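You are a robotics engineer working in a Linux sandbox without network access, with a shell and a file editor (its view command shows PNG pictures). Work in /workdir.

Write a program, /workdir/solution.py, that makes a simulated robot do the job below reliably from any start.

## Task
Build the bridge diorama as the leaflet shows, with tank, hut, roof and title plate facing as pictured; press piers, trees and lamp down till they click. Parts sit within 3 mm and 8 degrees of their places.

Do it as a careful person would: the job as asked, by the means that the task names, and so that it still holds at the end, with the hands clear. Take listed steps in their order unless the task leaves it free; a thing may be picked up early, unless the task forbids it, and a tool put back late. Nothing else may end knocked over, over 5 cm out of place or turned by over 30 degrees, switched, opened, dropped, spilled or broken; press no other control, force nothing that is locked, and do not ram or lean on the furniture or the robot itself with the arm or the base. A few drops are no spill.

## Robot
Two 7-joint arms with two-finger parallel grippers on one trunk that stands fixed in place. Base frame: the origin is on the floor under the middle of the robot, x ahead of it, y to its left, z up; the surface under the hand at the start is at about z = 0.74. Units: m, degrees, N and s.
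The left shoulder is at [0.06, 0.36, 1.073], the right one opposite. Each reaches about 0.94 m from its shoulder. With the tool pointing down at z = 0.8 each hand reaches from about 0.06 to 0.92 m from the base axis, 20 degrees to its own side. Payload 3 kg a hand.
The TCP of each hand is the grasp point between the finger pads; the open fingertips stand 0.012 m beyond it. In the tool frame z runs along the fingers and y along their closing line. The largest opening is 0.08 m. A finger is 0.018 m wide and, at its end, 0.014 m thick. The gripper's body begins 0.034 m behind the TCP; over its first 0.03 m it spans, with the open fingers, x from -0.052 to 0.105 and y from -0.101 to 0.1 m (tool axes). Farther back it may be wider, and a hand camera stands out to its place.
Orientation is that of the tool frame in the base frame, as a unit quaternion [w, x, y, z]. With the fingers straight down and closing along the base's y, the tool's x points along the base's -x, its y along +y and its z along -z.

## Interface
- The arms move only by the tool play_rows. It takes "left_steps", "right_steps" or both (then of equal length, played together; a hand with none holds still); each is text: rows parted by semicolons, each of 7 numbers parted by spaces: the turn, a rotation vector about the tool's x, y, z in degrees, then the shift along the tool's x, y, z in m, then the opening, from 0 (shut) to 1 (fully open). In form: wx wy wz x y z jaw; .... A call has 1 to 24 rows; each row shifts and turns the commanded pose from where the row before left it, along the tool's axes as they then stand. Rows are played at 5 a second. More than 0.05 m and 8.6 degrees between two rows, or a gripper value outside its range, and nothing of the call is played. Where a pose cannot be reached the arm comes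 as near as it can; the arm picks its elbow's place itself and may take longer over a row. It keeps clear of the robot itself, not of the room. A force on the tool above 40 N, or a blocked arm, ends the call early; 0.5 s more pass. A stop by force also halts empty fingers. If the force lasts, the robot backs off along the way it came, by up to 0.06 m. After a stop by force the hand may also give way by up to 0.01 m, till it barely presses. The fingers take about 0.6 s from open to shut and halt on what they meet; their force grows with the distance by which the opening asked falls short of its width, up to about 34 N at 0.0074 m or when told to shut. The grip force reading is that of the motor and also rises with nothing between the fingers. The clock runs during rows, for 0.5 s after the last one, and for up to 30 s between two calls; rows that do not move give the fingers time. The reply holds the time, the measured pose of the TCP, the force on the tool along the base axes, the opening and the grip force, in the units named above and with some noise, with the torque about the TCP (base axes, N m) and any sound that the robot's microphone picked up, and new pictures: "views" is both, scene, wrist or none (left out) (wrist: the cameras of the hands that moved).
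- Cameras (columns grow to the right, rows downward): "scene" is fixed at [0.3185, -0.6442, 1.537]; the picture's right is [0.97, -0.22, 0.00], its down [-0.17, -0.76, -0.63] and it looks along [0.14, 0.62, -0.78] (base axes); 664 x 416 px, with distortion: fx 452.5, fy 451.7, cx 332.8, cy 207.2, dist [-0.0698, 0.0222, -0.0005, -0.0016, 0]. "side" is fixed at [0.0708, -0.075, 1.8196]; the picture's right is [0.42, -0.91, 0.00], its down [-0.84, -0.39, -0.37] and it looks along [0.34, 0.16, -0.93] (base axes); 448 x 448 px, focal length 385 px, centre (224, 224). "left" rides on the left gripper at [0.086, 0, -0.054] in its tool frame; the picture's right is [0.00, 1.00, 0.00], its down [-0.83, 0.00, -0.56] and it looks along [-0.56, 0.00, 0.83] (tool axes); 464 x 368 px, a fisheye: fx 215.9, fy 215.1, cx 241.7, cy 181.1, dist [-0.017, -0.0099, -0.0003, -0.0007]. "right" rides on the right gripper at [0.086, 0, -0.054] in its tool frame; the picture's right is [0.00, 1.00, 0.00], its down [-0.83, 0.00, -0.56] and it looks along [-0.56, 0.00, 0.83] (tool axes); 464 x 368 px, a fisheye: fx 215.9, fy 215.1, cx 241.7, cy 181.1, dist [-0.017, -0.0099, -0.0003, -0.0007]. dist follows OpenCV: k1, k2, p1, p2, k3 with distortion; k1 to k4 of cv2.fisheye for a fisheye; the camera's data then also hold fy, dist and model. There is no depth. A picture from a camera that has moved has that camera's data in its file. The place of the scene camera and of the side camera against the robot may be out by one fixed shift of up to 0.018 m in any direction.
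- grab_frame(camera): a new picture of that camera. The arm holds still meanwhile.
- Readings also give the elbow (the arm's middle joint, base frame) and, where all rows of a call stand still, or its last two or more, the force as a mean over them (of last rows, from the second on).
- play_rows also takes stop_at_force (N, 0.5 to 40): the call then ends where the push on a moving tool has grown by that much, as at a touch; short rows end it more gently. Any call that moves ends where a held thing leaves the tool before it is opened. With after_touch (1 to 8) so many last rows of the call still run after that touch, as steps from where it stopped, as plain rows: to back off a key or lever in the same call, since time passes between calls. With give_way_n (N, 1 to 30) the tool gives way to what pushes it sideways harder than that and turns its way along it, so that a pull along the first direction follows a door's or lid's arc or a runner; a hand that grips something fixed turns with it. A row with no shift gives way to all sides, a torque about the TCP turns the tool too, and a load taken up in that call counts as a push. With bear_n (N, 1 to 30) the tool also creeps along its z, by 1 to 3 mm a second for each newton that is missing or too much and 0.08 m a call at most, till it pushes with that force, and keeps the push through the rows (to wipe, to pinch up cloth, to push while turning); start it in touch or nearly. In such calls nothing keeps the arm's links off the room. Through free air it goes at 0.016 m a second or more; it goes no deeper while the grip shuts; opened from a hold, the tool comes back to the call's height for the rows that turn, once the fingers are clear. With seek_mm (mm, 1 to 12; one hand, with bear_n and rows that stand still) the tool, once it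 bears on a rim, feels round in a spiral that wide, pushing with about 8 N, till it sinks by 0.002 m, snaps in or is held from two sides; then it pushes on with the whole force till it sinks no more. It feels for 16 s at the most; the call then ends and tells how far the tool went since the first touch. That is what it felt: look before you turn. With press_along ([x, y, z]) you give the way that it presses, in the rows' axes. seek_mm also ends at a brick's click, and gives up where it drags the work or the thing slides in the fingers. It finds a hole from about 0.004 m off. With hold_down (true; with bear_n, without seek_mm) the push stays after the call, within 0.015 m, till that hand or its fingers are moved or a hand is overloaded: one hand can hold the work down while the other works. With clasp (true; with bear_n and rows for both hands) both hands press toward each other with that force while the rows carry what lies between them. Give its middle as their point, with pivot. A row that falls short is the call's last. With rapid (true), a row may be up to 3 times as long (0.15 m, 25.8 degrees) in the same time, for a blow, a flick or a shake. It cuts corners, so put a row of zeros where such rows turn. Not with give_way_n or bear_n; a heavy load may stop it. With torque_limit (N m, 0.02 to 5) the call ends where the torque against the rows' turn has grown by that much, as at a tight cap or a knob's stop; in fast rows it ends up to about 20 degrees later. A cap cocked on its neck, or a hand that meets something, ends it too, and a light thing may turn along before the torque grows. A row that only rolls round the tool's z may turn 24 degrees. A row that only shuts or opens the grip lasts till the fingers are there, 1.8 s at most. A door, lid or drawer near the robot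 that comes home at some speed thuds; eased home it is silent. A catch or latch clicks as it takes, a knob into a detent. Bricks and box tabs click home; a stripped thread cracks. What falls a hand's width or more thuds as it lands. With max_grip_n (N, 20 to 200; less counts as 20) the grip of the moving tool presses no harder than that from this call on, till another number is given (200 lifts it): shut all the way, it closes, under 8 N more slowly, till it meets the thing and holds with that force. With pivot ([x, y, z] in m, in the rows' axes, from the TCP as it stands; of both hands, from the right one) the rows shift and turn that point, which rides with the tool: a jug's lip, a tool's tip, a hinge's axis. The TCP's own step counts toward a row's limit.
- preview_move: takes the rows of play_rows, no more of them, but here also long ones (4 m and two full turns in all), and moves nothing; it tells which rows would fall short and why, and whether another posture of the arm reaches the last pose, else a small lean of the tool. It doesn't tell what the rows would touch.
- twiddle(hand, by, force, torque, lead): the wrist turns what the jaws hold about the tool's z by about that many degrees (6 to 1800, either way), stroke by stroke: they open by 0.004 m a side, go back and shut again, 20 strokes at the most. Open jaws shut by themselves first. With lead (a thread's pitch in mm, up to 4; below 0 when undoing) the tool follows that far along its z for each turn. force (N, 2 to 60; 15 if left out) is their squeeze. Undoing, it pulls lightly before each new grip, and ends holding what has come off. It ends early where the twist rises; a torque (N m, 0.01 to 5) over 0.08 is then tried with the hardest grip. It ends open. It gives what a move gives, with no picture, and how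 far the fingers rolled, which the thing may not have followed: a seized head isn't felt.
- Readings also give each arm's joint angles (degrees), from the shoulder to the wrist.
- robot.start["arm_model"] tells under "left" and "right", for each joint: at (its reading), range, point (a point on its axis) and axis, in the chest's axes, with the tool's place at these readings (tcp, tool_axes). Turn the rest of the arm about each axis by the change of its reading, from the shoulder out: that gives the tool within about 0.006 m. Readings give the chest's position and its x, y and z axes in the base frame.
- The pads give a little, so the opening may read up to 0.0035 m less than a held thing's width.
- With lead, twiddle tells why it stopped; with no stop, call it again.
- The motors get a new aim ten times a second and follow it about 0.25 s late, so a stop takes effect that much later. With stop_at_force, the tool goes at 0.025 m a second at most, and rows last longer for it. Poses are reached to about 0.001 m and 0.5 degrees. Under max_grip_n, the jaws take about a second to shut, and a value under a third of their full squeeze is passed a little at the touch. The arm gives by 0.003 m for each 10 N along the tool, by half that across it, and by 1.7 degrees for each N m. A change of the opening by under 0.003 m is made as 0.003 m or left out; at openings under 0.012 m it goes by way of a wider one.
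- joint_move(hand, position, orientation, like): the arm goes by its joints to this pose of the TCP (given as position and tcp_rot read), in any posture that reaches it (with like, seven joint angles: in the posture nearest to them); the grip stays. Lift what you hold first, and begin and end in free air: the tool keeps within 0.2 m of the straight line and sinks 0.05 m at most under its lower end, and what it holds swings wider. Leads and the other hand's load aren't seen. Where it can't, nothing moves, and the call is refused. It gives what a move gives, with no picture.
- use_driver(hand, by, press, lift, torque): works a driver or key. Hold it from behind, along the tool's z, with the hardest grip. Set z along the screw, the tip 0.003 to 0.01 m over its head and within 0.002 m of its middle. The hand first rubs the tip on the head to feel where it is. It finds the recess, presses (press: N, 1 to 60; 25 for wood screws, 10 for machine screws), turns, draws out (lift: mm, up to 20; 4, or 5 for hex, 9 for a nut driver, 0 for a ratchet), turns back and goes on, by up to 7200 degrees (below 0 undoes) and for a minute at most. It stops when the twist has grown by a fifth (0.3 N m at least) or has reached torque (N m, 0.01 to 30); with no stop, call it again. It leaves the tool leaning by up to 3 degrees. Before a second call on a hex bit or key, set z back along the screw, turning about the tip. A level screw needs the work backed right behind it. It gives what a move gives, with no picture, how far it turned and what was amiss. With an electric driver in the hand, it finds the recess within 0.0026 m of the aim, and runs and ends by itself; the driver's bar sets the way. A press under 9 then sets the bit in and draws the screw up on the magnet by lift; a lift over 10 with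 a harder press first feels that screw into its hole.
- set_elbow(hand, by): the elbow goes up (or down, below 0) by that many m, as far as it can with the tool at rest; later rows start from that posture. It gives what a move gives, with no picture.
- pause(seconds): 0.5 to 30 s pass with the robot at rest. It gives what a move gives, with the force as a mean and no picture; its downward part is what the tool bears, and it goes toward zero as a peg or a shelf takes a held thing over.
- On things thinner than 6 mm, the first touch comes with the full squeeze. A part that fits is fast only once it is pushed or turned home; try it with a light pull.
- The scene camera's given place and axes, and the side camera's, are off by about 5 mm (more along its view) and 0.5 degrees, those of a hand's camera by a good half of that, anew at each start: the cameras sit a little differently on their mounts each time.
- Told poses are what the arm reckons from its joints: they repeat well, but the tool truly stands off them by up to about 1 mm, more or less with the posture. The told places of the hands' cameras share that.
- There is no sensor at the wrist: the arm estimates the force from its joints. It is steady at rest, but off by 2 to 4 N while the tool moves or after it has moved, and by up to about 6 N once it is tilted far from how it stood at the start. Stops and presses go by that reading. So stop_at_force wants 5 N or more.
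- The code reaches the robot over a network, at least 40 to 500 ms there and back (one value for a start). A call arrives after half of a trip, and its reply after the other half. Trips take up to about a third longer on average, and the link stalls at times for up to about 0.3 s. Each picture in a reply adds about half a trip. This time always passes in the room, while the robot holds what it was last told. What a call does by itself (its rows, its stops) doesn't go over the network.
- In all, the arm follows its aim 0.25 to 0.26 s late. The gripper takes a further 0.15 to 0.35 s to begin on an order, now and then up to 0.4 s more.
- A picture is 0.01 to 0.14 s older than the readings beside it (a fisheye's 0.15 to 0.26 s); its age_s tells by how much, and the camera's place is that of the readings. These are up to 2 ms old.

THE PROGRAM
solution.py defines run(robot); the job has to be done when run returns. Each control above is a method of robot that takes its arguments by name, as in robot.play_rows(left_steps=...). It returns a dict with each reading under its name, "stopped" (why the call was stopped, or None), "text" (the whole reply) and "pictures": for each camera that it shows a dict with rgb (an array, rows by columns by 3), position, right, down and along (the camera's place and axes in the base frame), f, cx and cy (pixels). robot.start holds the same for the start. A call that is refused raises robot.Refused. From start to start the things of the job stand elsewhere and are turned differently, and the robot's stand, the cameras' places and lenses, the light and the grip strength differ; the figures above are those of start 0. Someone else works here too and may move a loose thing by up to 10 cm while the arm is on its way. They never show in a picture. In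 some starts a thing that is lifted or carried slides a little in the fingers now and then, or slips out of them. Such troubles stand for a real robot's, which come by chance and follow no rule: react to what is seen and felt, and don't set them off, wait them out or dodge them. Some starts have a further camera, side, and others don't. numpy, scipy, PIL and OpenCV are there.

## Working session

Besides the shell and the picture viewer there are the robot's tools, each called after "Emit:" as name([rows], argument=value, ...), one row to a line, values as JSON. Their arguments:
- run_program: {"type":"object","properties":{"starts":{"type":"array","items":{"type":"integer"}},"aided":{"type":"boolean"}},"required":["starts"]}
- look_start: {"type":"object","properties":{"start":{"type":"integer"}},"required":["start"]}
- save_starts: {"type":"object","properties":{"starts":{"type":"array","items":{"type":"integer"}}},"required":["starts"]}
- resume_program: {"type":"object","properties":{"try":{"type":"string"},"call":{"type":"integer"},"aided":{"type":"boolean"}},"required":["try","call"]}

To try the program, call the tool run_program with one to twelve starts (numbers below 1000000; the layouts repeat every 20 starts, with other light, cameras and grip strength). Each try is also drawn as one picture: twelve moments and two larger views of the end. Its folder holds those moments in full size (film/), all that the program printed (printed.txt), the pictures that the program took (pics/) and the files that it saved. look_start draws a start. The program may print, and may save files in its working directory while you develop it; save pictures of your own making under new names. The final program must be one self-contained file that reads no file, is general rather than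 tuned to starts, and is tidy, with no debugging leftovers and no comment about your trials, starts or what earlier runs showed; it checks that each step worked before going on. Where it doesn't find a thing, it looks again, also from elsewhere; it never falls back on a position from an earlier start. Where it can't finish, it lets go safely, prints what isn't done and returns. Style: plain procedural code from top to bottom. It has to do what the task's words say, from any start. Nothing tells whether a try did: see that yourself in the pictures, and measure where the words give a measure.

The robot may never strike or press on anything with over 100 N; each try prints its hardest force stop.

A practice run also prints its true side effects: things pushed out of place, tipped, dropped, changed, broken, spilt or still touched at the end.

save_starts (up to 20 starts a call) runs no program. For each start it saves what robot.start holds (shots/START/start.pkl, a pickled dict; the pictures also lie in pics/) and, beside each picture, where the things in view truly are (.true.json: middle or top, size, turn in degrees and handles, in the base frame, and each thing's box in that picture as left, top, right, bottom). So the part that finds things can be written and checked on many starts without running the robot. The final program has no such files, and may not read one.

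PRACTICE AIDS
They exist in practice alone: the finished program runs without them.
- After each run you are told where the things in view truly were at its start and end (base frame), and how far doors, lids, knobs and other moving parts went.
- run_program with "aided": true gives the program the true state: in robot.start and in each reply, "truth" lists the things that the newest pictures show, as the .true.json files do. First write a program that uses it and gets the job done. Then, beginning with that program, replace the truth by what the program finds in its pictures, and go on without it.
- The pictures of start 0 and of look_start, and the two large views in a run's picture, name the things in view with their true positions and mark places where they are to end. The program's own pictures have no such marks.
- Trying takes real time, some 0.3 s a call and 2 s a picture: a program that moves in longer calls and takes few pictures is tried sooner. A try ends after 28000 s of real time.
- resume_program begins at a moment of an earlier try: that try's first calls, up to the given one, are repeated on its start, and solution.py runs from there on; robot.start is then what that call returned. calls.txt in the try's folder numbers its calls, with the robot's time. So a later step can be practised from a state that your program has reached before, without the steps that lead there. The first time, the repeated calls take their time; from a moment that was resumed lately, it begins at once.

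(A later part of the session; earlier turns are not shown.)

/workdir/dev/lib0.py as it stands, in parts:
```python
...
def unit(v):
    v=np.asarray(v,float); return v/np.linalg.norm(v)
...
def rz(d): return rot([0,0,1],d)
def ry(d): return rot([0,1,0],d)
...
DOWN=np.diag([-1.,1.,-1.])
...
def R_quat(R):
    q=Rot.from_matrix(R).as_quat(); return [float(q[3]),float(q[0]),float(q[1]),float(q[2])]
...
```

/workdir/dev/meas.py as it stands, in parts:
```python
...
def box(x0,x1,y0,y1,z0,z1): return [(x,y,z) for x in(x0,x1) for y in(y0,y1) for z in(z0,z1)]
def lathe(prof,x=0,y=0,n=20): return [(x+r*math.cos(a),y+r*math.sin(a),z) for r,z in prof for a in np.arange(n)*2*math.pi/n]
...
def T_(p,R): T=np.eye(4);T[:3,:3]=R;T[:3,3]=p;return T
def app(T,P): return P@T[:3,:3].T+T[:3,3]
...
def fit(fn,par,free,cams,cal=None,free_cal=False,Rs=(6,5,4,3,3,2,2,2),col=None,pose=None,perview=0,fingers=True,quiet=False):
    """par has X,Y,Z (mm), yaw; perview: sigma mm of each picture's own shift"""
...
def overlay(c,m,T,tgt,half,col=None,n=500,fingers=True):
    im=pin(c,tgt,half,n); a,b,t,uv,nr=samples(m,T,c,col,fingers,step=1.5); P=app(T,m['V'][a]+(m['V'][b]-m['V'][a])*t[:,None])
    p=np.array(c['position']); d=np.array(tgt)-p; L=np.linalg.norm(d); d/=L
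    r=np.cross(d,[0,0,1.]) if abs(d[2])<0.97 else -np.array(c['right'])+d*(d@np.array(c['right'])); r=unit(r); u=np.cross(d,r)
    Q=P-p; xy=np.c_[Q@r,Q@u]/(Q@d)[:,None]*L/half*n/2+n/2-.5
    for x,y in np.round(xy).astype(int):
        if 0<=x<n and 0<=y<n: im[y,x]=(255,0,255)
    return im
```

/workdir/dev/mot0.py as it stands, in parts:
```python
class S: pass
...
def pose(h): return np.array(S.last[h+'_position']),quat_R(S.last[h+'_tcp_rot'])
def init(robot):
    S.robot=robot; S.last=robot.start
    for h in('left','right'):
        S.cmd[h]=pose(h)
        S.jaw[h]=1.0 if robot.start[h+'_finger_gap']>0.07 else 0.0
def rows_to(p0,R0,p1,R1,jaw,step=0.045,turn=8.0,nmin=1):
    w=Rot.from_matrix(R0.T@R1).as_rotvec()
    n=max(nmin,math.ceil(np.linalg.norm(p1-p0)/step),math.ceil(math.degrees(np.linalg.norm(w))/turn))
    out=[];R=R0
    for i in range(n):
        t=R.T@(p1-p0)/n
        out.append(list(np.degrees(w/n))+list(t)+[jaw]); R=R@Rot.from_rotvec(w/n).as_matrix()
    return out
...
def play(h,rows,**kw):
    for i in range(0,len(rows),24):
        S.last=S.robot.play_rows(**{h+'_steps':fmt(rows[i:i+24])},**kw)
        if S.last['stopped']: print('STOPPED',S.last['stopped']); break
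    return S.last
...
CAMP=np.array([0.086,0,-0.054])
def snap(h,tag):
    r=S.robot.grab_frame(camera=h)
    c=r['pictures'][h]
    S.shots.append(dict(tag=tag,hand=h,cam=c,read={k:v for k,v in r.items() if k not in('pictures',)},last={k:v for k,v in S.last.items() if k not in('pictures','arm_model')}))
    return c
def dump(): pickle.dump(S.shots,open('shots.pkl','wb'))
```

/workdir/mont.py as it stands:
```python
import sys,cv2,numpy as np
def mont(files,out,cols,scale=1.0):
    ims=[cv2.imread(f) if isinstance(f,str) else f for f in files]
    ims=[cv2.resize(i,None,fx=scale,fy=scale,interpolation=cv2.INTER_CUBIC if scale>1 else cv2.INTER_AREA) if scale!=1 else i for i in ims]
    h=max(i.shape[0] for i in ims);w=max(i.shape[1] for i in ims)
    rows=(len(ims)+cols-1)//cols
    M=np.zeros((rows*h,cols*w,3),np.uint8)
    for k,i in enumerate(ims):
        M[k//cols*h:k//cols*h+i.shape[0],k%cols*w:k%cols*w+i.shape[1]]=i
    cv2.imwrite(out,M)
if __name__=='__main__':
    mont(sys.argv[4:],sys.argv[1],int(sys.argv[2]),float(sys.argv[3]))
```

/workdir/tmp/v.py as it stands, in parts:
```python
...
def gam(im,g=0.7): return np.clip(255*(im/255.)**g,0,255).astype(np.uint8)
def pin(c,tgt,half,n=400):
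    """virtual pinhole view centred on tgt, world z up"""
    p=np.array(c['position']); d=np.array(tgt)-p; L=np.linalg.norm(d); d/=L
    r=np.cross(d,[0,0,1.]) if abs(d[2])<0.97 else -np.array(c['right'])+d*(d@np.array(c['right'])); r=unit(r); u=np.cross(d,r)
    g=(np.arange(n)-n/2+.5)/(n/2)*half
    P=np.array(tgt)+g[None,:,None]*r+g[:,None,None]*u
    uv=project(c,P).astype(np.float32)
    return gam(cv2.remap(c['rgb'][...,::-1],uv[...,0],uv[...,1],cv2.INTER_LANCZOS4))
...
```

View /workdir/tmp/a.png

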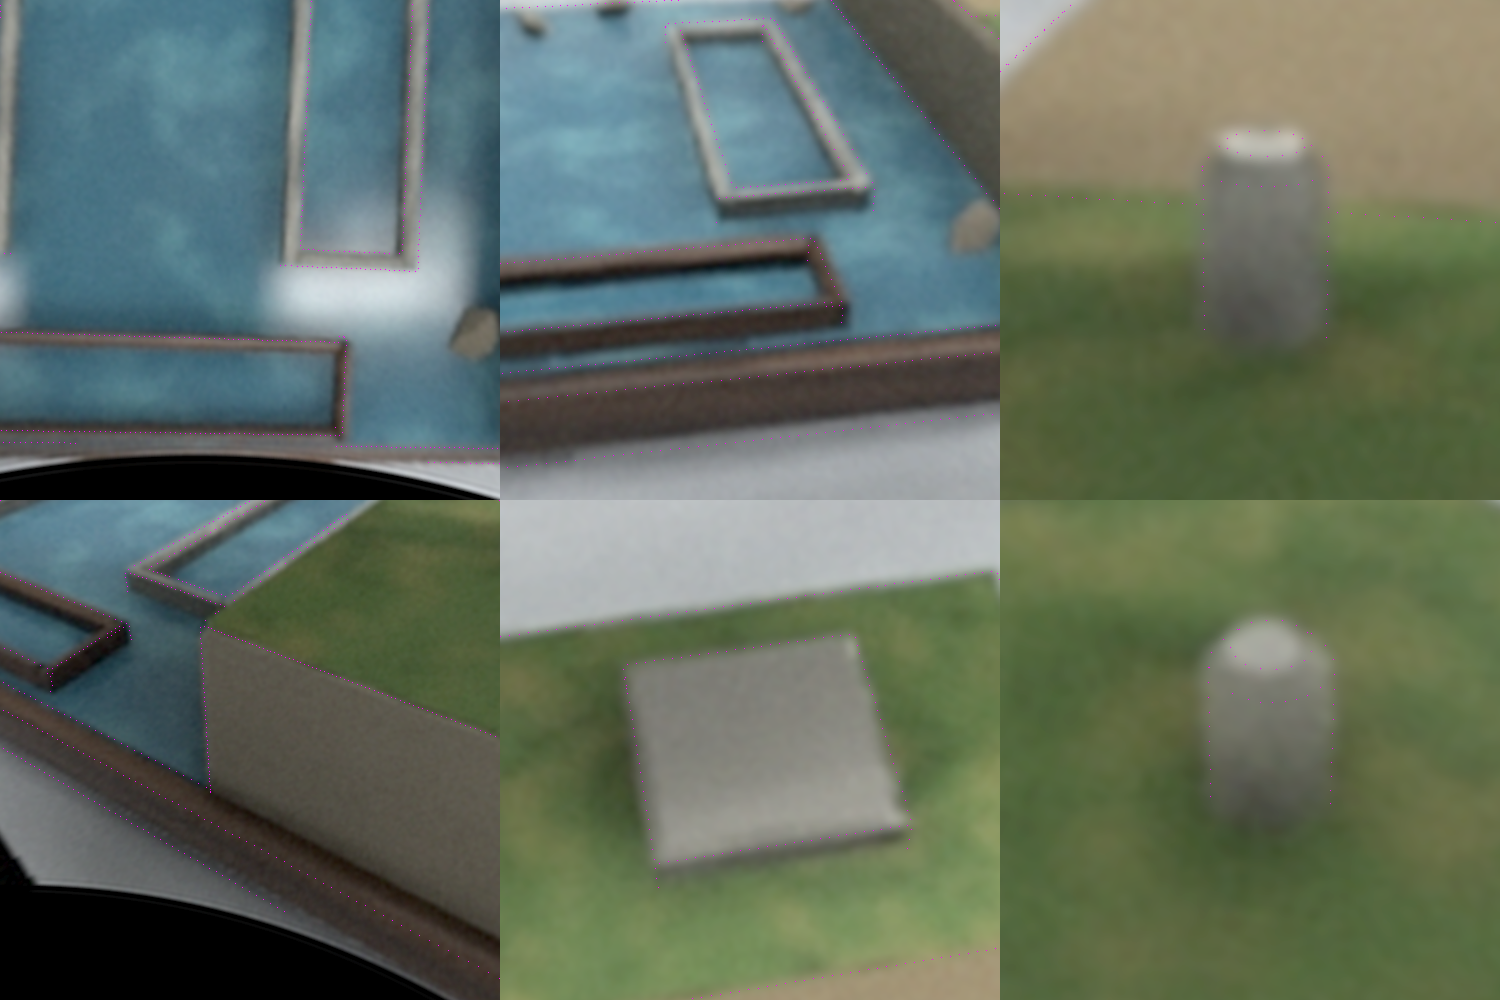

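```bash
cd /workdir; sed -i 's/        if 0<=x<n and 0<=y<n: im\[y,x\]=(255,0,255)/        if 0<=x<n and 0<=y<n: im[y:y+2,x:x+2]=(255,0,255)/' dev/meas.py
export OMP_NUM_THREADS=1 OPENBLAS_NUM_THREADS=1
cat > tmp/mbase2.py <<'E'
import sys; sys.path.insert(0,'dev')
from meas import *
sh=pickle.load(open('runs/004_start0/shots.pkl','rb')); cams=[s['cam'] for s in sh if s['tag']=='base']
def frame(x,y,ix,iy,w,z0,z1,c):
    pr=[(0,z0),(w,z0),(w,z1),(c,z1),(0,z1-c)]
    return [[(x+g*(ix+a),y+h*(iy+a),z) for a,z in pr for h in(-1,1)] for g in(-1,1)]+[[(x+h*(ix+a),y+g*(iy+a),z) for a,z in pr for h in(-1,1)] for g in(-1,1)]
def base(p):
    s=[box(-162,162,-88,88,0,p['zp']),box(-p['bi'],p['bi'],-p['by'],p['by'],5,p['zw'])]
    for g in(-1,1):
        s+=[box(g*p['bi'],g*p['bo'],-p['by'],p['by'],5,p['zb']),box(g*p['bi'],g*p['bo'],-p['road'],p['road'],p['zb']-1,p['zb']+0.05)]
        s+=frame(g*p['px'],0,p['pix'],p['piy'],p['pw'],5,p['pz'],0.05)
    s+=frame(0,p['ty'],p['tix'],p['tiy'],p['tw'],5,p['tz'],0.05)
    s+=[box(p['hx']-p['hw'],p['hx']+p['hw'],p['hy']-p['hw'],p['hy']+p['hw'],30,p['hz'])]
    for k in '123': s+=[lathe([(p['r'],30),(p['r'],p['z1']),(p['r2'],p['z2'])],p['x'+k],p['y'+k],16)]
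    return s
col=[0,1]+[2,3,4,4,4,4]*2+[5]*4+[6,7,7,7]
p,cal=pickle.load(open('tmp/base0.pkl','rb'))
p.update(zp=12,zw=13,bo=158,by=84,pw=3,tix=38.5,tiy=7.5,tw=2.5,tz=18,pz=18,z1=49)
p,cal,cs,m,T=fit(base,p,[k for k in p if k not in('Z',)],cams,cal,free_cal=True,col=col,perview=0.5,Rs=(2,2,2,2,1.5,1.5,1.5,1.5))
pickle.dump((p,cal),open('tmp/base1.pkl','wb'))
B=lambda x,y,z:app(T,np.array([x,y,z])/1000)
L=[(3,(38,-58,15),.025),(6,(38,-60,15),.025),(7,(40,-60,15),.025),(7,(120,57,45),.025),(1,(120,57,45),.025),(12,(-40,40,18),.025)]
mont([overlay(cs[i],m,T,B(*x),h,col,n=450) for i,x,h in L],'tmp/a.png',3)
print(cal)
E
python3 tmp/mbase2.py
cat > tmp/mparts.py <<'E'
import sys; sys.path.insert(0,'dev')
from meas import *
sh=pickle.load(open('runs/004_start0/shots.pkl','rb'))
_,calL=pickle.load(open('tmp/base1.pkl','rb'))
def G(tag,idx=None): 
    c=[s['cam'] for s in sh if s['tag']==tag]; return [c[i] for i in idx] if idx else c
ims=[]
def go(fn,p,cams,cal,half,show,pose=None,free_cal=False,col=None,zc=10,fixed=()):
    p,cal,cs,m,T=fit(fn,p,['X','Y','yaw'],cams,cal,Rs=(9,7,5,4),pose=pose,quiet=True,free_cal=free_cal,col=col)
    p,cal,cs,m,T=fit(fn,p,[k for k in p if k not in fixed],cams,cal,perview=0.4,Rs=(3,3,2,2,2,1.5,1.5),pose=pose,free_cal=free_cal,col=col)
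    for i in show: ims.append(overlay(cs[i],m,T,[p['X']/1000,p['Y']/1000,0.74+zc/1000],half,col,n=450))
    return cal
def pier(p):
    s=[box(-p['w'],p['w'],-p['l'],p['l'],0,p['h'])]
    for g in(-1,1):
        s+=[[(x,g*y,z) for x in(-p['w'],p['w']) for y,z in [(p['a'],5),(p['b'],5),(p['b'],p['c']),(p['a'],p['c']),((p['a']+p['b'])/2,p['t'])]]]
        s+=[[(x,g*y,z) for x in(-p['w'],p['w']) for y,z in [(p['d'],5),(p['l'],5),(p['l'],p['t']),(p['d'],p['c'])]]]
    return s
lie=lambda p:T_(np.array([p['X'],p['Y'],p['Z']])/1000,rz(p['yaw'])@ry(90))@T_([-0.01,0,-0.013],np.eye(3))
go(pier,dict(X=347,Y=399,Z=740,yaw=12,w=10,l=44,h=20,a=28.5,b=31.5,c=24,t=26,d=40.5),G('pier',[0,1,3]),calL,0.05,[0,2],lie)
def deck(p): return [box(-p['l'],p['l'],-p['w'],p['w'],0,p['h'])]+[box(-p['l'],p['l'],g*p['k'],g*p['w'],1,p['t']) for g in(-1,1)]
go(deck,dict(X=442,Y=447,Z=740,yaw=-94,l=75,w=28,h=8,k=26,t=11),G('deck'),calL,0.085,[1,2])
def bar(a,b,w,t):
    a=np.array(a,float);b=np.array(b,float);d=unit(b-a);n=np.array([-d[1],d[0]])*w
    return [(q[0],y,q[1]) for q in(a+n,a-n,b+n,b-n) for y in(-t,t)]
def truss(p):
    s=[box(-p['l'],p['l'],-p['w'],p['w'],0,p['h']),box(-p['u'],p['u'],-p['v'],p['v'],p['k'],p['t'])]
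    for g in(-1,1):
        s+=[bar((g*p['e'],5),(g*p['f'],31),p['b'],p['c']),bar((g*p['g'],31),(g*p['m'],5),p['b'],p['c']),bar((g*p['n'],5),(g*p['o'],31),p['b'],p['c'])]
    return s
go(truss,dict(X=525,Y=446,Z=740,yaw=-92,l=75,w=4,h=7,u=54,v=3,k=29,t=34,e=72,f=52,g=51,m=22,n=21,o=0,b=1.5,c=2),G('truss'),calL,0.085,[1,3],zc=17)
mont(ims,'tmp/b.png',3)
E
python3 tmp/mparts.py
```

```text
{'X': 467.44, 'Y': 149.17, 'yaw': -92.53, 'zp': 11.03, 'zw': 12.67, 'bi': 76.4, 'bo': 158.16, 'by': 84.07, 'zb': 41.1, 'road': 27.85, 'px': 40.06, 'pix': 10.39, 'piy': 44.38, 'pw': 3.37, 'pz': 17.67, 'ty': -71.74, 'tix': 38.64, 'tiy': 7.36, 'tw': 2.01, 'tz': 16.88, 'hx': 120.25, 'hy': 56.96, 'hw': 14.73, 'hz': 46.24, 'r': 3.05, 'z1': 48.82, 'r2': 2.14, 'z2': 50.78, 'x1': 101.87, 'y1': -46.23, 'x2': -108.28, 'y2': -56.04, 'x3': -122.2, 'y3': 57.97} 
cal [-0.37 -0.08 -3.37 -0.2  -0.12 -0.1  -0.05] res [0.27 0.27 0.24 0.26 0.35 0.3  0.32 0.47 0.22 0.36 0.23 0.33 0.44 0.24
 0.32 0.3  0.26 0.28 0.39]
pv [[0.2, 0.9, 0.2], [0.3, -0.4, 0.1], [0.3, 0.2, -0.2], [0.1, -0.1, 0.1], [-0.1, -0.1, 0.1], [-0.3, 0.5, 0.0], [-0.7, -0.1, -0.7], [0.1, -0.1, -0.3], [-0.2, 0.2, -0.3], [0.1, -0.4, 0.5], [-0.6, -0.5, -0.1], [-0.0, -0.0, -0.3], [-0.1, -0.1, -0.2], [0.1, -0.2, 0.3], [0.3, -0.2, -0.0], [0.1, 0.1, -0.4], [0.1, -0.1, 0.5], [0.1, 0.5, 0.3], [0.2, -0.1, -0.2]]
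[-0.36523385 -0.08100327 -3.37153907 -0.19891745 -0.1153356  -0.09952117
 -0.05358984]
{'X': 346.43, 'Y': 399.59, 'Z': 739.44, 'yaw': 12.42, 'w': 9.6, 'l': 44.06, 'h': 19.85, 'a': 28.62, 'b': 31.76, 'c': 24.4, 't': 26.82, 'd': 40.62} 
cal [-0.37 -0.08 -3.37 -0.2  -0.12 -0.1  -0.05] res [0.21 0.57 0.38]
pv [[0.0, 0.1, -0.0], [-0.0, -0.1, -0.0], [-0.0, -0.0, 0.0]]
{'X': 441.3, 'Y': 446.76, 'Z': 740.92, 'yaw': -94.06, 'l': 74.58, 'w': 27.98, 'h': 6.79, 'k': 26.15, 't': 9.69} 
cal [-0.37 -0.08 -3.37 -0.2  -0.12 -0.1  -0.05] res [0.15 0.2  0.31 0.15]
pv [[-0.0, 0.0, -0.1], [0.1, -0.1, 0.1], [-0.1, 0.0, -0.0], [0.1, 0.1, -0.0]]
{'X': 525.26, 'Y': 446.78, 'Z': 740.95, 'yaw': -92.36, 'l': 74.71, 'w': 3.93, 'h': 6.47, 'u': 51.68, 'v': 2.42, 'k': 28.51, 't': 32.57, 'e': 73.1, 'f': 48.16, 'g': 49.04, 'm': 24.5, 'n': 23.14, 'o': 0.03, 'b': 1.06, 'c': 1.91} 
cal [-0.37 -0.08 -3.37 -0.2  -0.12 -0.1  -0.05] res [0.12 0.14 0.19 0.21 0.18]
pv [[-0.1, 0.0, -0.0], [0.0, -0.1, -0.0], [-0.1, 0.0, -0.0], [0.0, -0.1, 0.1], [0.1, 0.1, -0.0]]
```

View /workdir/tmp/a.png

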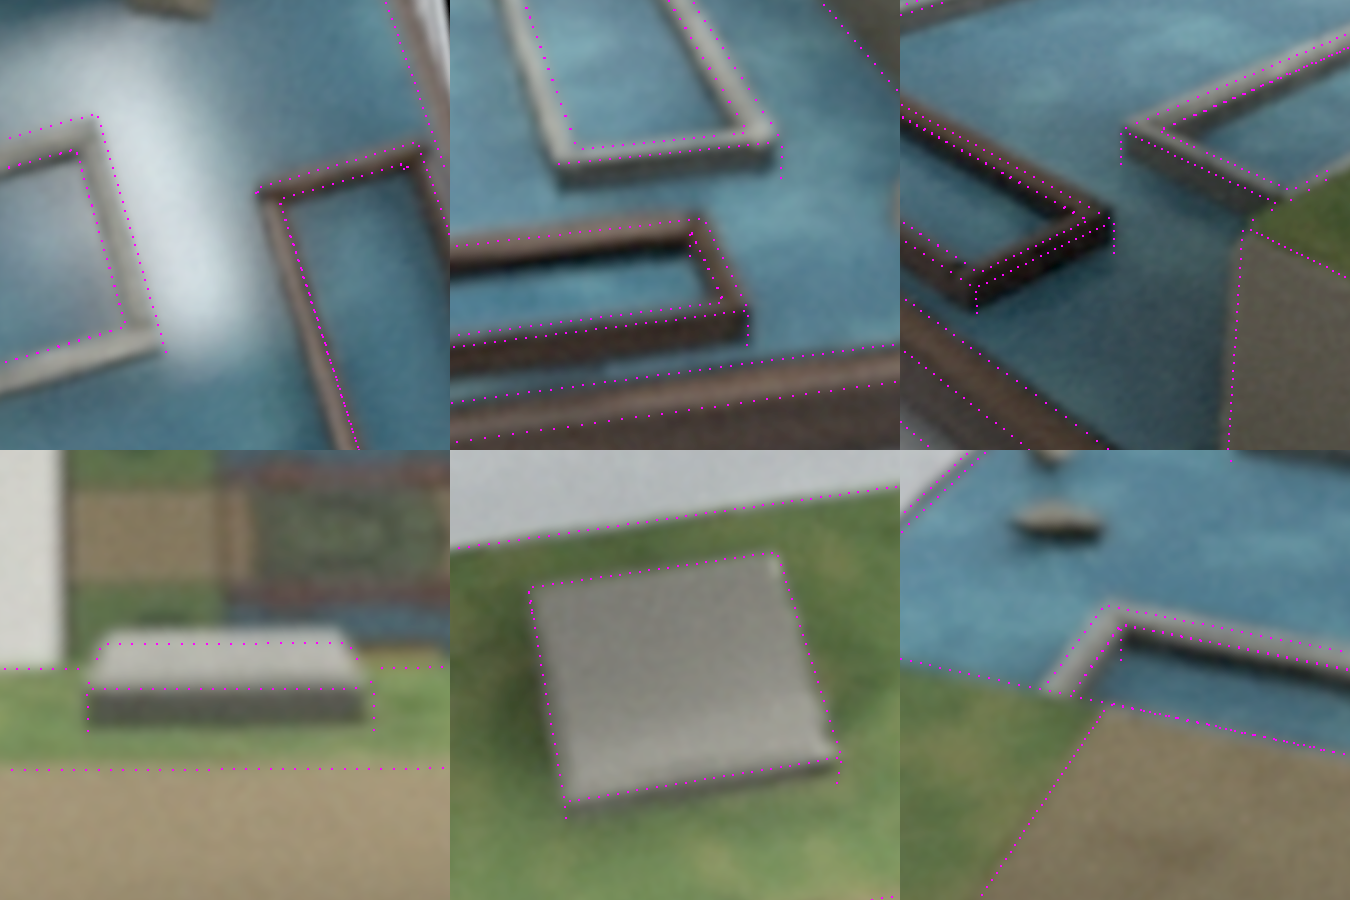

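View /workdir/tmp/b.png

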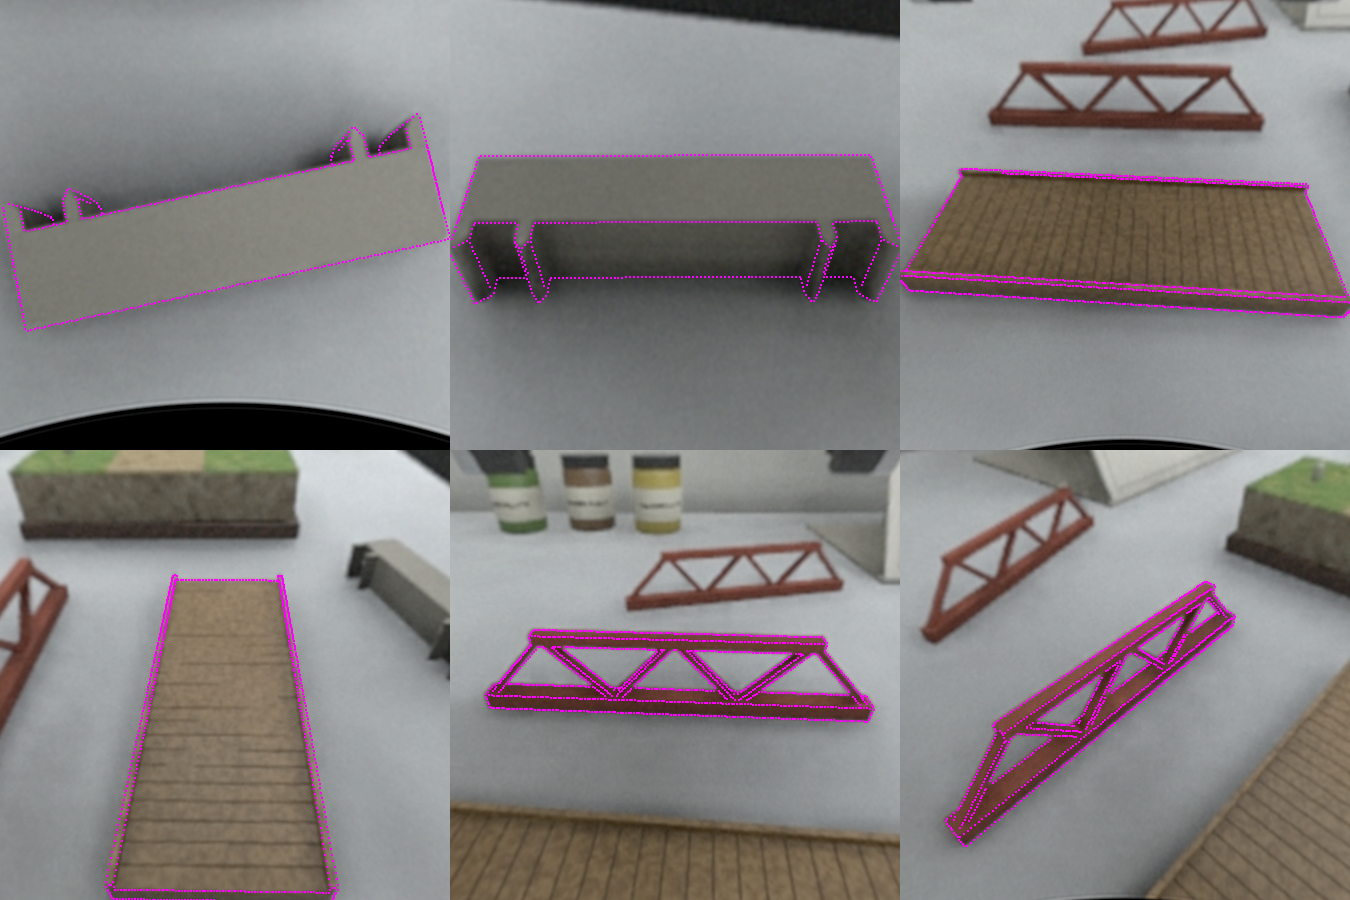

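```bash
cd /workdir
cat > dev/kin1.py <<'E'
ARM={}
def load_arms(start):
    for h in('left','right'):
        m=start['arm_model'][h]; o=np.array(start['chest position'])
        u,_,v=np.linalg.svd(np.array(m['tool_axes']).T)
        ARM[h]=dict(at=np.radians(m['at']),lim=np.radians(m['range']),pt=np.array(m['point'])+o,ax=np.array([unit(a) for a in m['axis']]),tcp=np.array(m['tcp'])+o,R=u@v)
def fk(h,q):
    A=ARM[h]; n=len(q); R=np.tile(np.eye(3),(n,1,1)); t=np.zeros((n,3)); pts=np.zeros((n,7,3)); axs=np.zeros((n,7,3))
    for i in range(7):
        pts[:,i]=R@A['pt'][i]+t; axs[:,i]=R@A['ax'][i]
        K=np.cross(np.eye(3),A['ax'][i]); a=(q[:,i]-A['at'][i])[:,None,None]
        R=R@(np.eye(3)+np.sin(a)*K+(1-np.cos(a))*(K@K)); t=pts[:,i]-R@A['pt'][i]
    return R@A['tcp']+t,R@A['R'],pts,axs
QW=np.array([0.3,0.1,1.0,0.0,0.5,0.0,0.0])
def qcost(h,q):
    lim=ARM[h]['lim']; lo=np.maximum(0,lim[:,0]+0.4-q); hi=np.maximum(0,q-lim[:,1]+0.4)
    return (QW*q*q+20*(lo*lo+hi*hi)).sum(-1), 2*QW*q+40*(hi-lo)
def ik(h,p,R,q,iters=60,ease=0.08):
    q=np.array(q,float); lim=ARM[h]['lim']
    for k in range(iters):
        p0,R0,pts,axs=fk(h,q)
        e=np.c_[p-p0,0.3*Rot.from_matrix(R@R0.transpose(0,2,1)).as_rotvec()]
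        Jt=np.concatenate([np.cross(axs,p0[:,None]-pts),0.3*axs],2); J=Jt.transpose(0,2,1)
        z=np.clip(-ease*qcost(h,q)[1],-0.1,0.1)*(k<iters-6)
        d=z+(Jt@np.linalg.solve(J@Jt+2e-4*np.eye(6),e[...,None]-J@z[...,None]))[...,0]
        d*=np.minimum(1,0.4/np.maximum(1e-9,np.abs(d).max(1)))[:,None]
        q=np.clip(q+d,lim[:,0]+0.06,lim[:,1]-0.06)
    return q,np.linalg.norm(e,axis=1)<1e-3
def best_q(h,p,R):
    sgn=1 if h=='right' else -1
    az=math.atan2(p[1]+sgn*0.36,p[0]-0.06)*sgn
    seeds=np.array([[az,0.3,0,2.2,a,0.7,b] for a in(-1,0,1) for b in(-3,-1.5,0,1.5)])
    q,ok=ik(h,np.tile(p,(len(seeds),1)),np.tile(R,(len(seeds),1,1)),seeds)
    c=np.where(ok,qcost(h,q)[0],1e9); i=c.argmin()
    return (q[i],c[i]) if ok[i] else (None,1e9)
def tool(yaw,pitch=0): return rz(yaw)@ry(-pitch)@DOWN
def jmove(h,p,R):
    p=np.array(p,float); q,c=best_q(h,p,R)
    if q is None: print('no ik',p); return False
    t0=S.last['time']; q0=np.array(S.last[h+'_joint angles'])
    try: S.last=S.robot.joint_move(hand=h,position=[float(v) for v in p],orientation=R_quat(R),like=[float(v) for v in np.degrees(q)])
    except S.robot.Refused as e: print('refused',e); return False
    p1,R1=pose(h)
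    print('jm',h,np.round(p,3),'c %.1f dq %.0f dt %.1f'%(c,np.abs(np.degrees(q)-q0).max(),S.last['time']-t0),'err',np.round((p1-p)*1000,1),np.round(np.degrees(Rot.from_matrix(R.T@R1).as_rotvec()),1),np.round(np.degrees(q)).astype(int),np.round(S.last[h+'_joint angles']-np.degrees(q),1),S.last['stopped'])
    return True
def up(h,z):
    p,R=pose(h)
    if p[2]<z-0.01: play(h,rows_to(p,R,np.r_[p[:2],z],R,S.jaw[h]))
def mv(h,p,R,still=0,step=0.045,**kw):
    p0,R0=pose(h); return play(h,rows_to(p0,R0,np.array(p,float),R,S.jaw[h],step=step)+[[0]*6+[S.jaw[h]]]*still,**kw)
def view(h,tgt,yaw,pitch,dist,off,tag,zs=0.9):
    R=tool(yaw,pitch); a=math.radians(off)
    p=np.array(tgt)-R@np.array([-math.sin(a),0,math.cos(a)])*dist-R@CAMP
    up(h,zs)
    if jmove(h,np.r_[p[:2],max(zs,p[2])],R):
        mv(h,p,R,2); snap(h,tag)
E
cat > dev/ex3.py <<'E'
def run(robot):
    init(robot); load_arms(robot.start); np.set_printoptions(linewidth=200,suppress=True)
    jmove('left',[0.35,0.5,1.05],tool(0)); print(S.last['text'][-300:])
    h='right'
    for tag,t,vs in [('roof',[0.645,-0.266,0.751],[(0,0,0.1,0),(-22,35,0.1,25),(-112,35,0.1,25),(30,35,0.1,25),(68,38,0.1,30)]),
                     ('tank',[0.354,-0.264,0.757],[(-101,35,0.12,25),(-191,30,0.14,25),(79,35,0.12,25)]),
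                     ('plate',[0.355,-0.346,0.749],[(29,35,0.11,25),(-151,35,0.11,25),(119,25,0.11,20)]),
                     ('hut',[0.282,0.052,0.757],[(118,25,0.11,15),(-152,25,0.11,15)]),
                     ('tree2',[0.596,-0.17,0.753],[(50,0,0.1,0),(-40,30,0.1,25),(140,30,0.1,25),(50,35,0.1,25)]),
                     ('lamp',[0.342,-0.098,0.748],[(164,30,0.1,20),(74,0,0.095,0)]),
                     ('baseR',[0.466,0.149,0.76],[(0,0,0.24,12),(-90,0,0.24,12),(90,0,0.24,12),(170,0,0.24,12),(30,25,0.2,15)])]:
        for v in vs: view(h,t,*v,tag)
    up(h,0.9); jmove(h,[0.55,-0.36,0.85],tool(0))
    for g in (1,0.5,0.25,0):
        S.jaw[h]=g; play(h,[[0]*6+[g]]*6); print(g,S.last['right_finger_gap'],S.last['right_grasp_force']); snap(h,'fing')
    print('small steps')
    def pr(t): print(t,S.last['time'],S.last['right_position'],S.last['right_tcp_rot'],S.last['right_contact_force'])
    pr('0')
    for d in [(0,0,0)]*2+[(0.0005,0,0)]*4+[(-0.0005,0,0)]*4+[(0,0.001,0)]*3+[(0,0,0.001)]*3+[(0.03,0.03,0),(0,0,0),(0,0,0)]:
        play(h,[[0,0,0,*d,0]]); pr(d)
    for i in range(3): S.last=robot.pause(seconds=0.5); pr('pause')
    play(h,[[0,0,0,-0.003,-0.003,0,0]]*10); pr('slow')
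    play(h,[[0,0,0,0,0,0,0]]); pr('still')
    up(h,0.95)
    jmove('right',[0.45,-0.12,1.0],tool(0))
    for yaw in (0,90,180):
        jmove('right',[0.45,-0.12,1.0],tool(yaw))
        if yaw==0: jmove('left',[0.45,0.12,1.0],tool(-90,62))
        snap('left','grip')
    dump()
E
cat dev/lib0.py dev/mot0.py dev/kin1.py dev/ex3.py > solution.py
```

```text
(no output)
```

Emit:
run_program(starts=[0], aided=true)

```text
start 0: the program ran to its end; ended at 149 s after 115 calls; force stops 0; side effects: none; picture: runs/005_start0/film.png
truly, at the start (base frame, m): diorama base middle [0.466, 0.149, 0.765], turned -93.0 degrees; bridge truss middle [0.638, 0.405, 0.757], turned -76.0 degrees; bridge truss middle [0.524, 0.446, 0.757], turned -92.0 degrees; bridge deck middle [0.441, 0.447, 0.745], turned -94.0 degrees; guard hut middle [0.282, 0.052, 0.757], turned -152.0 degrees; hut roof middle [0.645, -0.266, 0.751], turned -112.0 degrees; title plate middle [0.355, -0.346, 0.749], turned -151.0 degrees; forest green model middle [0.354, -0.264, 0.757], turned 169.0 degrees; bridge pier middle [0.346, 0.399, 0.75], turned -168.0 degrees; model tree middle [0.596, -0.17, 0.753], turned 140.0 degrees; bridge pier middle [0.31, 0.524, 0.75], turned 150.0 degrees; model tree middle [0.406, -0.165, 0.753], turned -90.0 degrees; model street lamp middle [0.342, -0.098, 0.748], turned 74.0 degrees; diorama leaflet middle [0.762, 0.089, 0.873], turned -90.0 degrees; blue retail carton middle [0.856, -0.253, 0.815], turned -92.0 degrees; yellow flock jar middle [0.836, 0.47, 0.776], turned -74.0 degrees
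truly, at the end (base frame, m): diorama base middle [0.466, 0.149, 0.765], turned -93.0 degrees; bridge truss middle [0.638, 0.405, 0.757], turned -76.0 degrees; bridge truss middle [0.524, 0.446, 0.757], turned -92.0 degrees; bridge deck middle [0.441, 0.447, 0.745], turned -94.0 degrees; guard hut middle [0.282, 0.052, 0.757], turned -152.0 degrees; hut roof middle [0.645, -0.266, 0.751], turned -112.0 degrees; title plate middle [0.355, -0.346, 0.749], turned -151.0 degrees; forest green model middle [0.43, -0.289, 0.757], turned 169.0 degrees; bridge pier middle [0.346, 0.399, 0.75], turned -168.0 degrees; model tree middle [0.596, -0.17, 0.753], turned 140.0 degrees; bridge pier middle [0.31, 0.524, 0.75], turned 150.0 degrees; model tree middle [0.406, -0.165, 0.753], turned -90.0 degrees; model street lamp middle [0.342, -0.098, 0.748], turned 74.0 degrees; diorama leaflet middle [0.762, 0.089, 0.873], turned -90.0 degrees
truly, parts that move: green gift box lid flap turns from 90 (shut) to 0 (open) degrees: 0 at the start, 0 to 0 on the way, 0 at the end; green gift box left lid wing turns from 90 (shut) to 0 (open) degrees: 0 at the start, 0 to 0 on the way, 0 at the end; green gift box lid turns from 90 (shut) to 0 (open) degrees: 0 at the start, 0 to 0 on the way, 0 at the end
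 0, 0) 118.8 [0.5486, -0.3599, 0.8501] [-0.002, -0.001, 1.0, -0.002] [-0.9, 0.8, -0.7]
(-0.0005, 0, 0) 119.5 [0.5486, -0.3599, 0.8501] [-0.002, -0.001, 1.0, -0.002] [-0.9, 0.7, -0.6]
(-0.0005, 0, 0) 120.3 [0.5486, -0.3599, 0.8501] [-0.002, -0.001, 1.0, -0.002] [-1.0, 0.8, -0.6]
(-0.0005, 0, 0) 121.1 [0.5494, -0.36, 0.85] [-0.002, -0.001, 1.0, -0.002] [-1.4, 0.7, -0.6]
(-0.0005, 0, 0) 121.8 [0.5493, -0.36, 0.85] [-0.002, -0.001, 1.0, -0.002] [-1.4, 0.6, -0.6]
(0, 0.001, 0) 122.6 [0.5498, -0.3591, 0.8503] [-0.002, -0.001, 1.0, -0.002] [-1.5, 0.5, -0.3]
(0, 0.001, 0) 123.3 [0.55, -0.358, 0.8505] [-0.002, -0.001, 1.0, -0.002] [-1.5, 0.1, -1.1]
(0, 0.001, 0) 124.1 [0.5503, -0.3571, 0.8502] [-0.002, -0.001, 1.0, -0.002] [-0.7, -0.1, -1.1]
(0, 0, 0.001) 124.9 [0.5501, -0.3572, 0.8491] [-0.002, -0.001, 1.0, -0.002] [-0.8, -0.6, -0.6]
(0, 0, 0.001) 125.6 [0.5501, -0.357, 0.848] [-0.002, -0.001, 1.0, -0.002] [-1.2, 0.0, -0.3]
(0, 0, 0.001) 126.4 [0.5502, -0.3569, 0.8469] [-0.002, -0.001, 1.0, -0.002] [-1.3, -0.5, -0.3]
(0.03, 0.03, 0) 127.1 [0.5202, -0.327, 0.8469] [-0.001, -0.001, 1.0, -0.002] [-0.1, -0.6, 0.1]
(0, 0, 0) 128.0 [0.52, -0.327, 0.8468] [-0.002, -0.001, 1.0, -0.002] [-0.7, 0.1, -0.1]
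(0, 0, 0) 128.9 [0.52, -0.327, 0.8468] [-0.002, -0.001, 1.0, -0.002] [-0.7, 0.1, -0.1]
pause 129.9 [0.52, -0.327, 0.8468] [-0.002, -0.001, 1.0, -0.002] [-0.7, 0.2, -0.1]
pause 131.0 [0.52, -0.327, 0.8468] [-0.002, -0.001, 1.0, -0.002] [-0.7, 0.1, -0.1]
pause 132.0 [0.52, -0.327, 0.8468] [-0.002, -0.001, 1.0, -0.002] [-0.7, 0.1, -0.1]
slow 134.6 [0.55, -0.3573, 0.8467] [-0.002, -0.001, 1.0, -0.001] [-1.1, 0.7, 0.0]
still 135.4 [0.55, -0.3572, 0.8469] [-0.002, -0.001, 1.0, -0.002] [-1.0, 0.7, -0.1]
jm right [ 0.45 -0.12  1.  ] c 0.1 dq 30 dt 1.8 err [0.3 0.4 0.2] [ 0.  -0.2  0.1] [ 24 -10   7 141   2  49  30] [-0.6 -0.   0.6  0.1  0.1 -0.2  0. ] None
jm right [ 0.45 -0.12  1.  ] c 0.1 dq 1 dt 0.8 err [0.3 0.5 0.3] [-0.1 -0.1  0.1] [ 24 -10   7 141   2  49  30] [-0.6 -0.   0.6  0.   0.2 -0.1  0. ] None
jm left [0.45 0.12 1.  ] c 1.0 dq 113 dt 3.5 err [ 0.2 -0.2  0.3] [-0.2  0.1 -0.2] [  14   -9    1  150   82   60 -135] [-0.3  0.   0.3 -0.1  0.1 -0.1  0.1] None
jm right [ 0.45 -0.12  1.  ] c 0.1 dq 90 dt 3.0 err [0.  0.1 0.3] [ 0.2 -0.1 -0.2] [ 24 -10   7 141   2  49 -60] [ 1.1 -0.1 -1.1  0.1 -0.2 -0.2  0. ] None
jm right [ 0.45 -0.12  1.  ] c 0.1 dq 90 dt 2.9 err [-0.1  0.3  0.5] [ 0.2 -0.1  0.1] [  24  -10    7  141    2   49 -150] [ 3.8 -0.  -3.9  0.  -0.6 -0.   0.5] None
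```

```bash
cd /workdir; cut -c1-170 runs/005_start0/printed.txt | head -56; cat > tmp/v2.py <<'E'
import sys; sys.path.insert(0,'tmp')
from v import *
sh=pickle.load(open('runs/005_start0/shots.pkl','rb'))
T=dict(roof=([0.645,-0.266,0.751],.035),tank=([0.43,-0.289,0.757],.08),plate=([0.355,-0.346,0.749],.045),hut=([0.282,0.052,0.757],.035),tree2=([0.596,-0.17,0.753],.045),lamp=([0.342,-0.098,0.748],.04))
out=[]
for i,s in enumerate(sh):
    if s['tag'] in T:
        im=pin(s['cam'],*T[s['tag']],n=320); cv2.putText(im,str(i),(3,15),0,.5,(0,255,255)); out.append(im)
mont(out,'tmp/a.png',5)
mont([gam(s['cam']['rgb'][...,::-1]) for s in sh if s['tag'] in('grip',)]+[gam(s['cam']['rgb'][...,::-1]) for s in sh if s['tag'] in('fing',)][1:],'tmp/b.png',3,1.3)
E
python3 tmp/v2.py
```

```text
jm left [0.35 0.5  1.05] c 0.5 dq 35 dt 1.9 err [-0.2  0.5  0.2] [ 0.1  0.2 -0.2] [-20 -41  -5 159  -4  62 -23] [ 0.5  0.2 -0.5 -0.2 -0.4  0.3  0.4] None
0.6, 0.4, -0.7]
right_moment: [-0.09, 0.03, 0.03]
right_finger_gap: 0.08
right_grasp_force: 0.1
right_joint angles: [9.6, -4.9, 5.3, 123.3, 0.5, 61.6, 14.6]
right_elbow: [0.113, -0.3429, 1.395]
chest position: [0.0, -0.0, 1.0729]
chest axes: [[1.0, 0.0002, 0.0], [-0.0002, 1.0, 0.0], [0.0, 0.0, 1.0]]
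jm right [ 0.731 -0.266  0.9  ] c 0.0 dq 38 dt 1.9 err [ 0.3 -0.3  0.8] [-0.3  0.2 -0.1] [ 7 33  1 97 -1 50  9] [-0.9  0.   0.9 -0.2 -0.2  0.3  0. ] None
jm right [ 0.659 -0.272  0.9  ] c 0.9 dq 89 dt 2.8 err [ 0.2 -0.1  0.2] [ 0.1 -0.1  0.2] [ 21  20 -16 126 -72  12  98] [ 1.6  0.1 -1.7  0.1  0.6 -0.3 -0. ] None
no ik [ 0.63944921 -0.2797387   0.9       ]
jm right [ 0.658 -0.259  0.9  ] c 0.6 dq 112 dt 3.4 err [-0.  -0.  -0.4] [ 0.1 -0.2  0.2] [-33  26  39 135  -9  -7 -22] [ 0.   0.2 -0.7 -0.  -3.4 -0.3  3.1] None
jm right [ 0.648 -0.258  0.9  ] c 0.6 dq 97 dt 3.0 err [ 0.5  0.  -0.1] [0.  0.3 0.1] [  -4   20   10  124   62   35 -115] [-0.5  0.1  0.6 -0.  -0.4 -0.3  0.5] None
no ik [ 0.35447757 -0.26154314  0.9       ]
jm right [ 0.367 -0.267  0.9  ] c 0.0 dq 51 dt 2.0 err [0.1 0.3 0.2] [ 0.2 -0.1 -0.2] [   9   -5    2  151   13   63 -166] [-5.1  0.1  5.1 -0.1  0.5  0.2 -0.7] None
no ik [ 0.35352243 -0.26645686  0.9       ]
no ik [ 0.36038539 -0.34301483  0.9       ]
jm right [ 0.35  -0.349  0.9  ] c 0.3 dq 25 dt 1.4 err [-0.2 -0.1  0.1] [ 0.3 -0.  -0.1] [   9   -6    0  153  -12   67 -192] [-5.8  0.   5.8 -0.1  0.7 -0.1 -0.8] None
jm right [ 0.344 -0.326  0.9  ] c 1.7 dq 49 dt 2.0 err [-0.7 -0.3  0.4] [0.3 0.1 0.4] [   1  -19   -4  167   27   49 -142] [ 2.1 -0.3 -2.4  0.3 -0.9 -0.5  1. ] None
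jm right [0.268 0.079 0.9  ] c 0.7 dq 42 dt 2.0 err [-0.1 -0.3  0. ] [-0.2  0.2  0.1] [  47    4   17  145   52   24 -101] [-8.3  0.2  8.1  0.1 -1.4 -0.3  1. ] None
jm right [0.255 0.038 0.9  ] c 0.3 dq 55 dt 2.1 err [ 0.1 -0.2 -0.1] [0.1 0.2 0. ] [  45   10   14  132   12   61 -156] [-4.   0.1  4.   0.2 -0.7 -0.4  0.5] None
jm right [ 0.651 -0.104  0.9  ] c 0.1 dq 131 dt 3.9 err [ 0.1 -0.4  0.3] [ 0.  -0.1  0. ] [ 19  28   4 106  -3  46 -25] [ 1.7 -0.1 -1.8  0.   1.2 -0.1 -0.8] None
jm right [ 0.611 -0.183  0.9  ] c 0.8 dq 125 dt 3.6 err [ 0.3 -0.1  0. ] [-0.1  0.1  0.1] [ 47  18 -27 128 -43  27 100] [ 1.   0.2 -1.1  0.1  0.6 -0.5 -0.4] None
jm right [ 0.581 -0.157  0.9  ] c 0.1 dq 238 dt 6.3 err [ 0.1  0.  -0.2] [-0.  -0.  -0.3] [   8   25    7  111   23   65 -139] [-1.6  0.1  1.7  0.  -0.7 -0.3  0.2] None
jm right [ 0.606 -0.159  0.9  ] c 1.0 dq 56 dt 2.1 err [ 0.1 -0.3 -0.1] [-0.1 -0.1  0. ] [  10   17   14  130   78   12 -103] [-0.6  0.   0.5 -0.   0.2 -0.1 -0.3] None
jm right [ 0.318 -0.091  0.9  ] c 0.2 dq 49 dt 2.1 err [-0.1 -0.2 -0.1] [ 0.2  0.2 -0.3] [  29   -2    8  148   29   56 -148] [-7.4 -0.2  7.4  0.2  0.3 -0.2 -0.6] None
jm right [ 0.366 -0.015  0.9  ] c 0.2 dq 123 dt 3.6 err [-0.  -0.5  0. ] [0.  0.  0.1] [ 37   2  11 145  -1  33 -25] [-10.1   0.1  10.    0.1  -0.7   0.    0.5] None
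jm right [0.502 0.149 0.941] c 0.2 dq 77 dt 2.6 err [-0.4  0.3  0.1] [0.1 0.  0. ] [41 30  9 97 -5 54 52] [ 0.3  0.  -0.3 -0.1  0.1  0.1  0. ] None
no ik [0.466      0.11289881 0.94075542]
jm right [0.466 0.185 0.941] c 0.2 dq 85 dt 2.9 err [ 0.2 -0.2 -0.3] [0.  0.2 0.1] [ 45  31   9  95  -6  55 -33] [ 0.1  0.1 -0.1 -0.1  0.   0.2  0.1] None
jm right [0.43  0.155 0.941] c 0.2 dq 79 dt 2.7 err [-0.3 -0.5 -0.1] [-0.2  0.1  0.1] [  45   23   11  107   -5   50 -112] [-2.6  0.2  2.9  0.  -1.6  0.3  1.2] None
jm right [0.442 0.135 0.901] c 0.5 dq 167 dt 4.8 err [ 0.7 -0.3  0.4] [-0.1 -0.  -0.3] [ 51  21  -1 125 -38  13  56] [ 0.3 -0.  -0.3  0.   0.3 -0.  -0.5] None
jm right [ 0.55 -0.36  0.85] c 0.0 dq 56 dt 2.5 err [ 0.  -0.7  0.4] [ 0.1  0.2 -0.1] [  0  13   0 139   0  27   0] [ 0.3 -0.  -0.3 -0.2 -0.   0.4 -0.1] None
1 0.08 0.2
0.5 0.04 0.1
0.25 0.02 0.0
0 0.0 26.2
small steps
0 114.1 [0.5502, -0.3604, 0.8504] [-0.002, -0.001, 1.0, -0.002] [-0.9, 0.3, -0.3]
(0, 0, 0) 115.0 [0.5502, -0.3604, 0.8504] [-0.002, -0.001, 1.0, -0.002] [-0.8, 0.2, -0.2]
(0, 0, 0) 115.8 [0.5502, -0.3604, 0.8504] [-0.002, -0.001, 1.0, -0.002] [-0.8, 0.3, -0.2]
(0.0005, 0, 0) 116.5 [0.5493, -0.36, 0.8504] [-0.002, -0.001, 1.0, -0.002] [-0.7, 0.4, -0.3]
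(0.0005, 0, 0) 117.3 [0.5494, -0.36, 0.8505] [-0.002, -0.001, 1.0, -0.002] [-0.8, 0.4, -0.3]
(0.0005, 0, 0) 118.0 [0.5486, -0.3598, 0.8502] [-0.002, -0.001, 1.0, -0.002] [-0.7, 0.8, -0.6]
(0.0005, 0, 0) 118.8 [0.5486, -0.3599, 0.8501] [-0.002, -0.001, 1.0, -0.002] [-0.9, 0.8, -0.7]
(-0.0005, 0, 0) 119.5 [0.5486, -0.3599, 0.8501] [-0.002, -0.001, 1.0, -0.002] [-0.9, 0.7, -0.6]
(-0.0005, 0, 0) 120.3 [0.5486, -0.3599, 0.8501] [-0.002, -0.001, 1.0, -0.002] [-1.0, 0.8, -0.6]
(-0.0005, 0, 0) 121.1 [0.5494, -0.36, 0.85] [-0.002, -0.001, 1.0, -0.002] [-1.4, 0.7, -0.6]
(-0.0005, 0, 0) 121.8 [0.5493, -0.36, 0.85] [-0.002, -0.001, 1.0, -0.002] [-1.4, 0.6, -0.6]
(0, 0.001, 0) 122.6 [0.5498, -0.3591, 0.8503] [-0.002, -0.001, 1.0, -0.002] [-1.5, 0.5, -0.3]
(0, 0.001, 0) 123.3 [0.55, -0.358, 0.8505] [-0.002, -0.001, 1.0, -0.002] [-1.5, 0.1, -1.1]
(0, 0.001, 0) 124.1 [0.5503, -0.3571, 0.8502] [-0.002, -0.001, 1.0, -0.002] [-0.7, -0.1, -1.1]
(0, 0, 0.001) 124.9 [0.5501, -0.3572, 0.8491] [-0.002, -0.001, 1.0, -0.002] [-0.8, -0.6, -0.6]
(0, 0, 0.001) 125.6 [0.5501, -0.357, 0.848] [-0.002, -0.001, 1.0, -0.002] [-1.2, 0.0, -0.3]
(0, 0, 0.001) 126.4 [0.5502, -0.3569, 0.8469] [-0.002, -0.001, 1.0, -0.002] [-1.3, -0.5, -0.3]
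```

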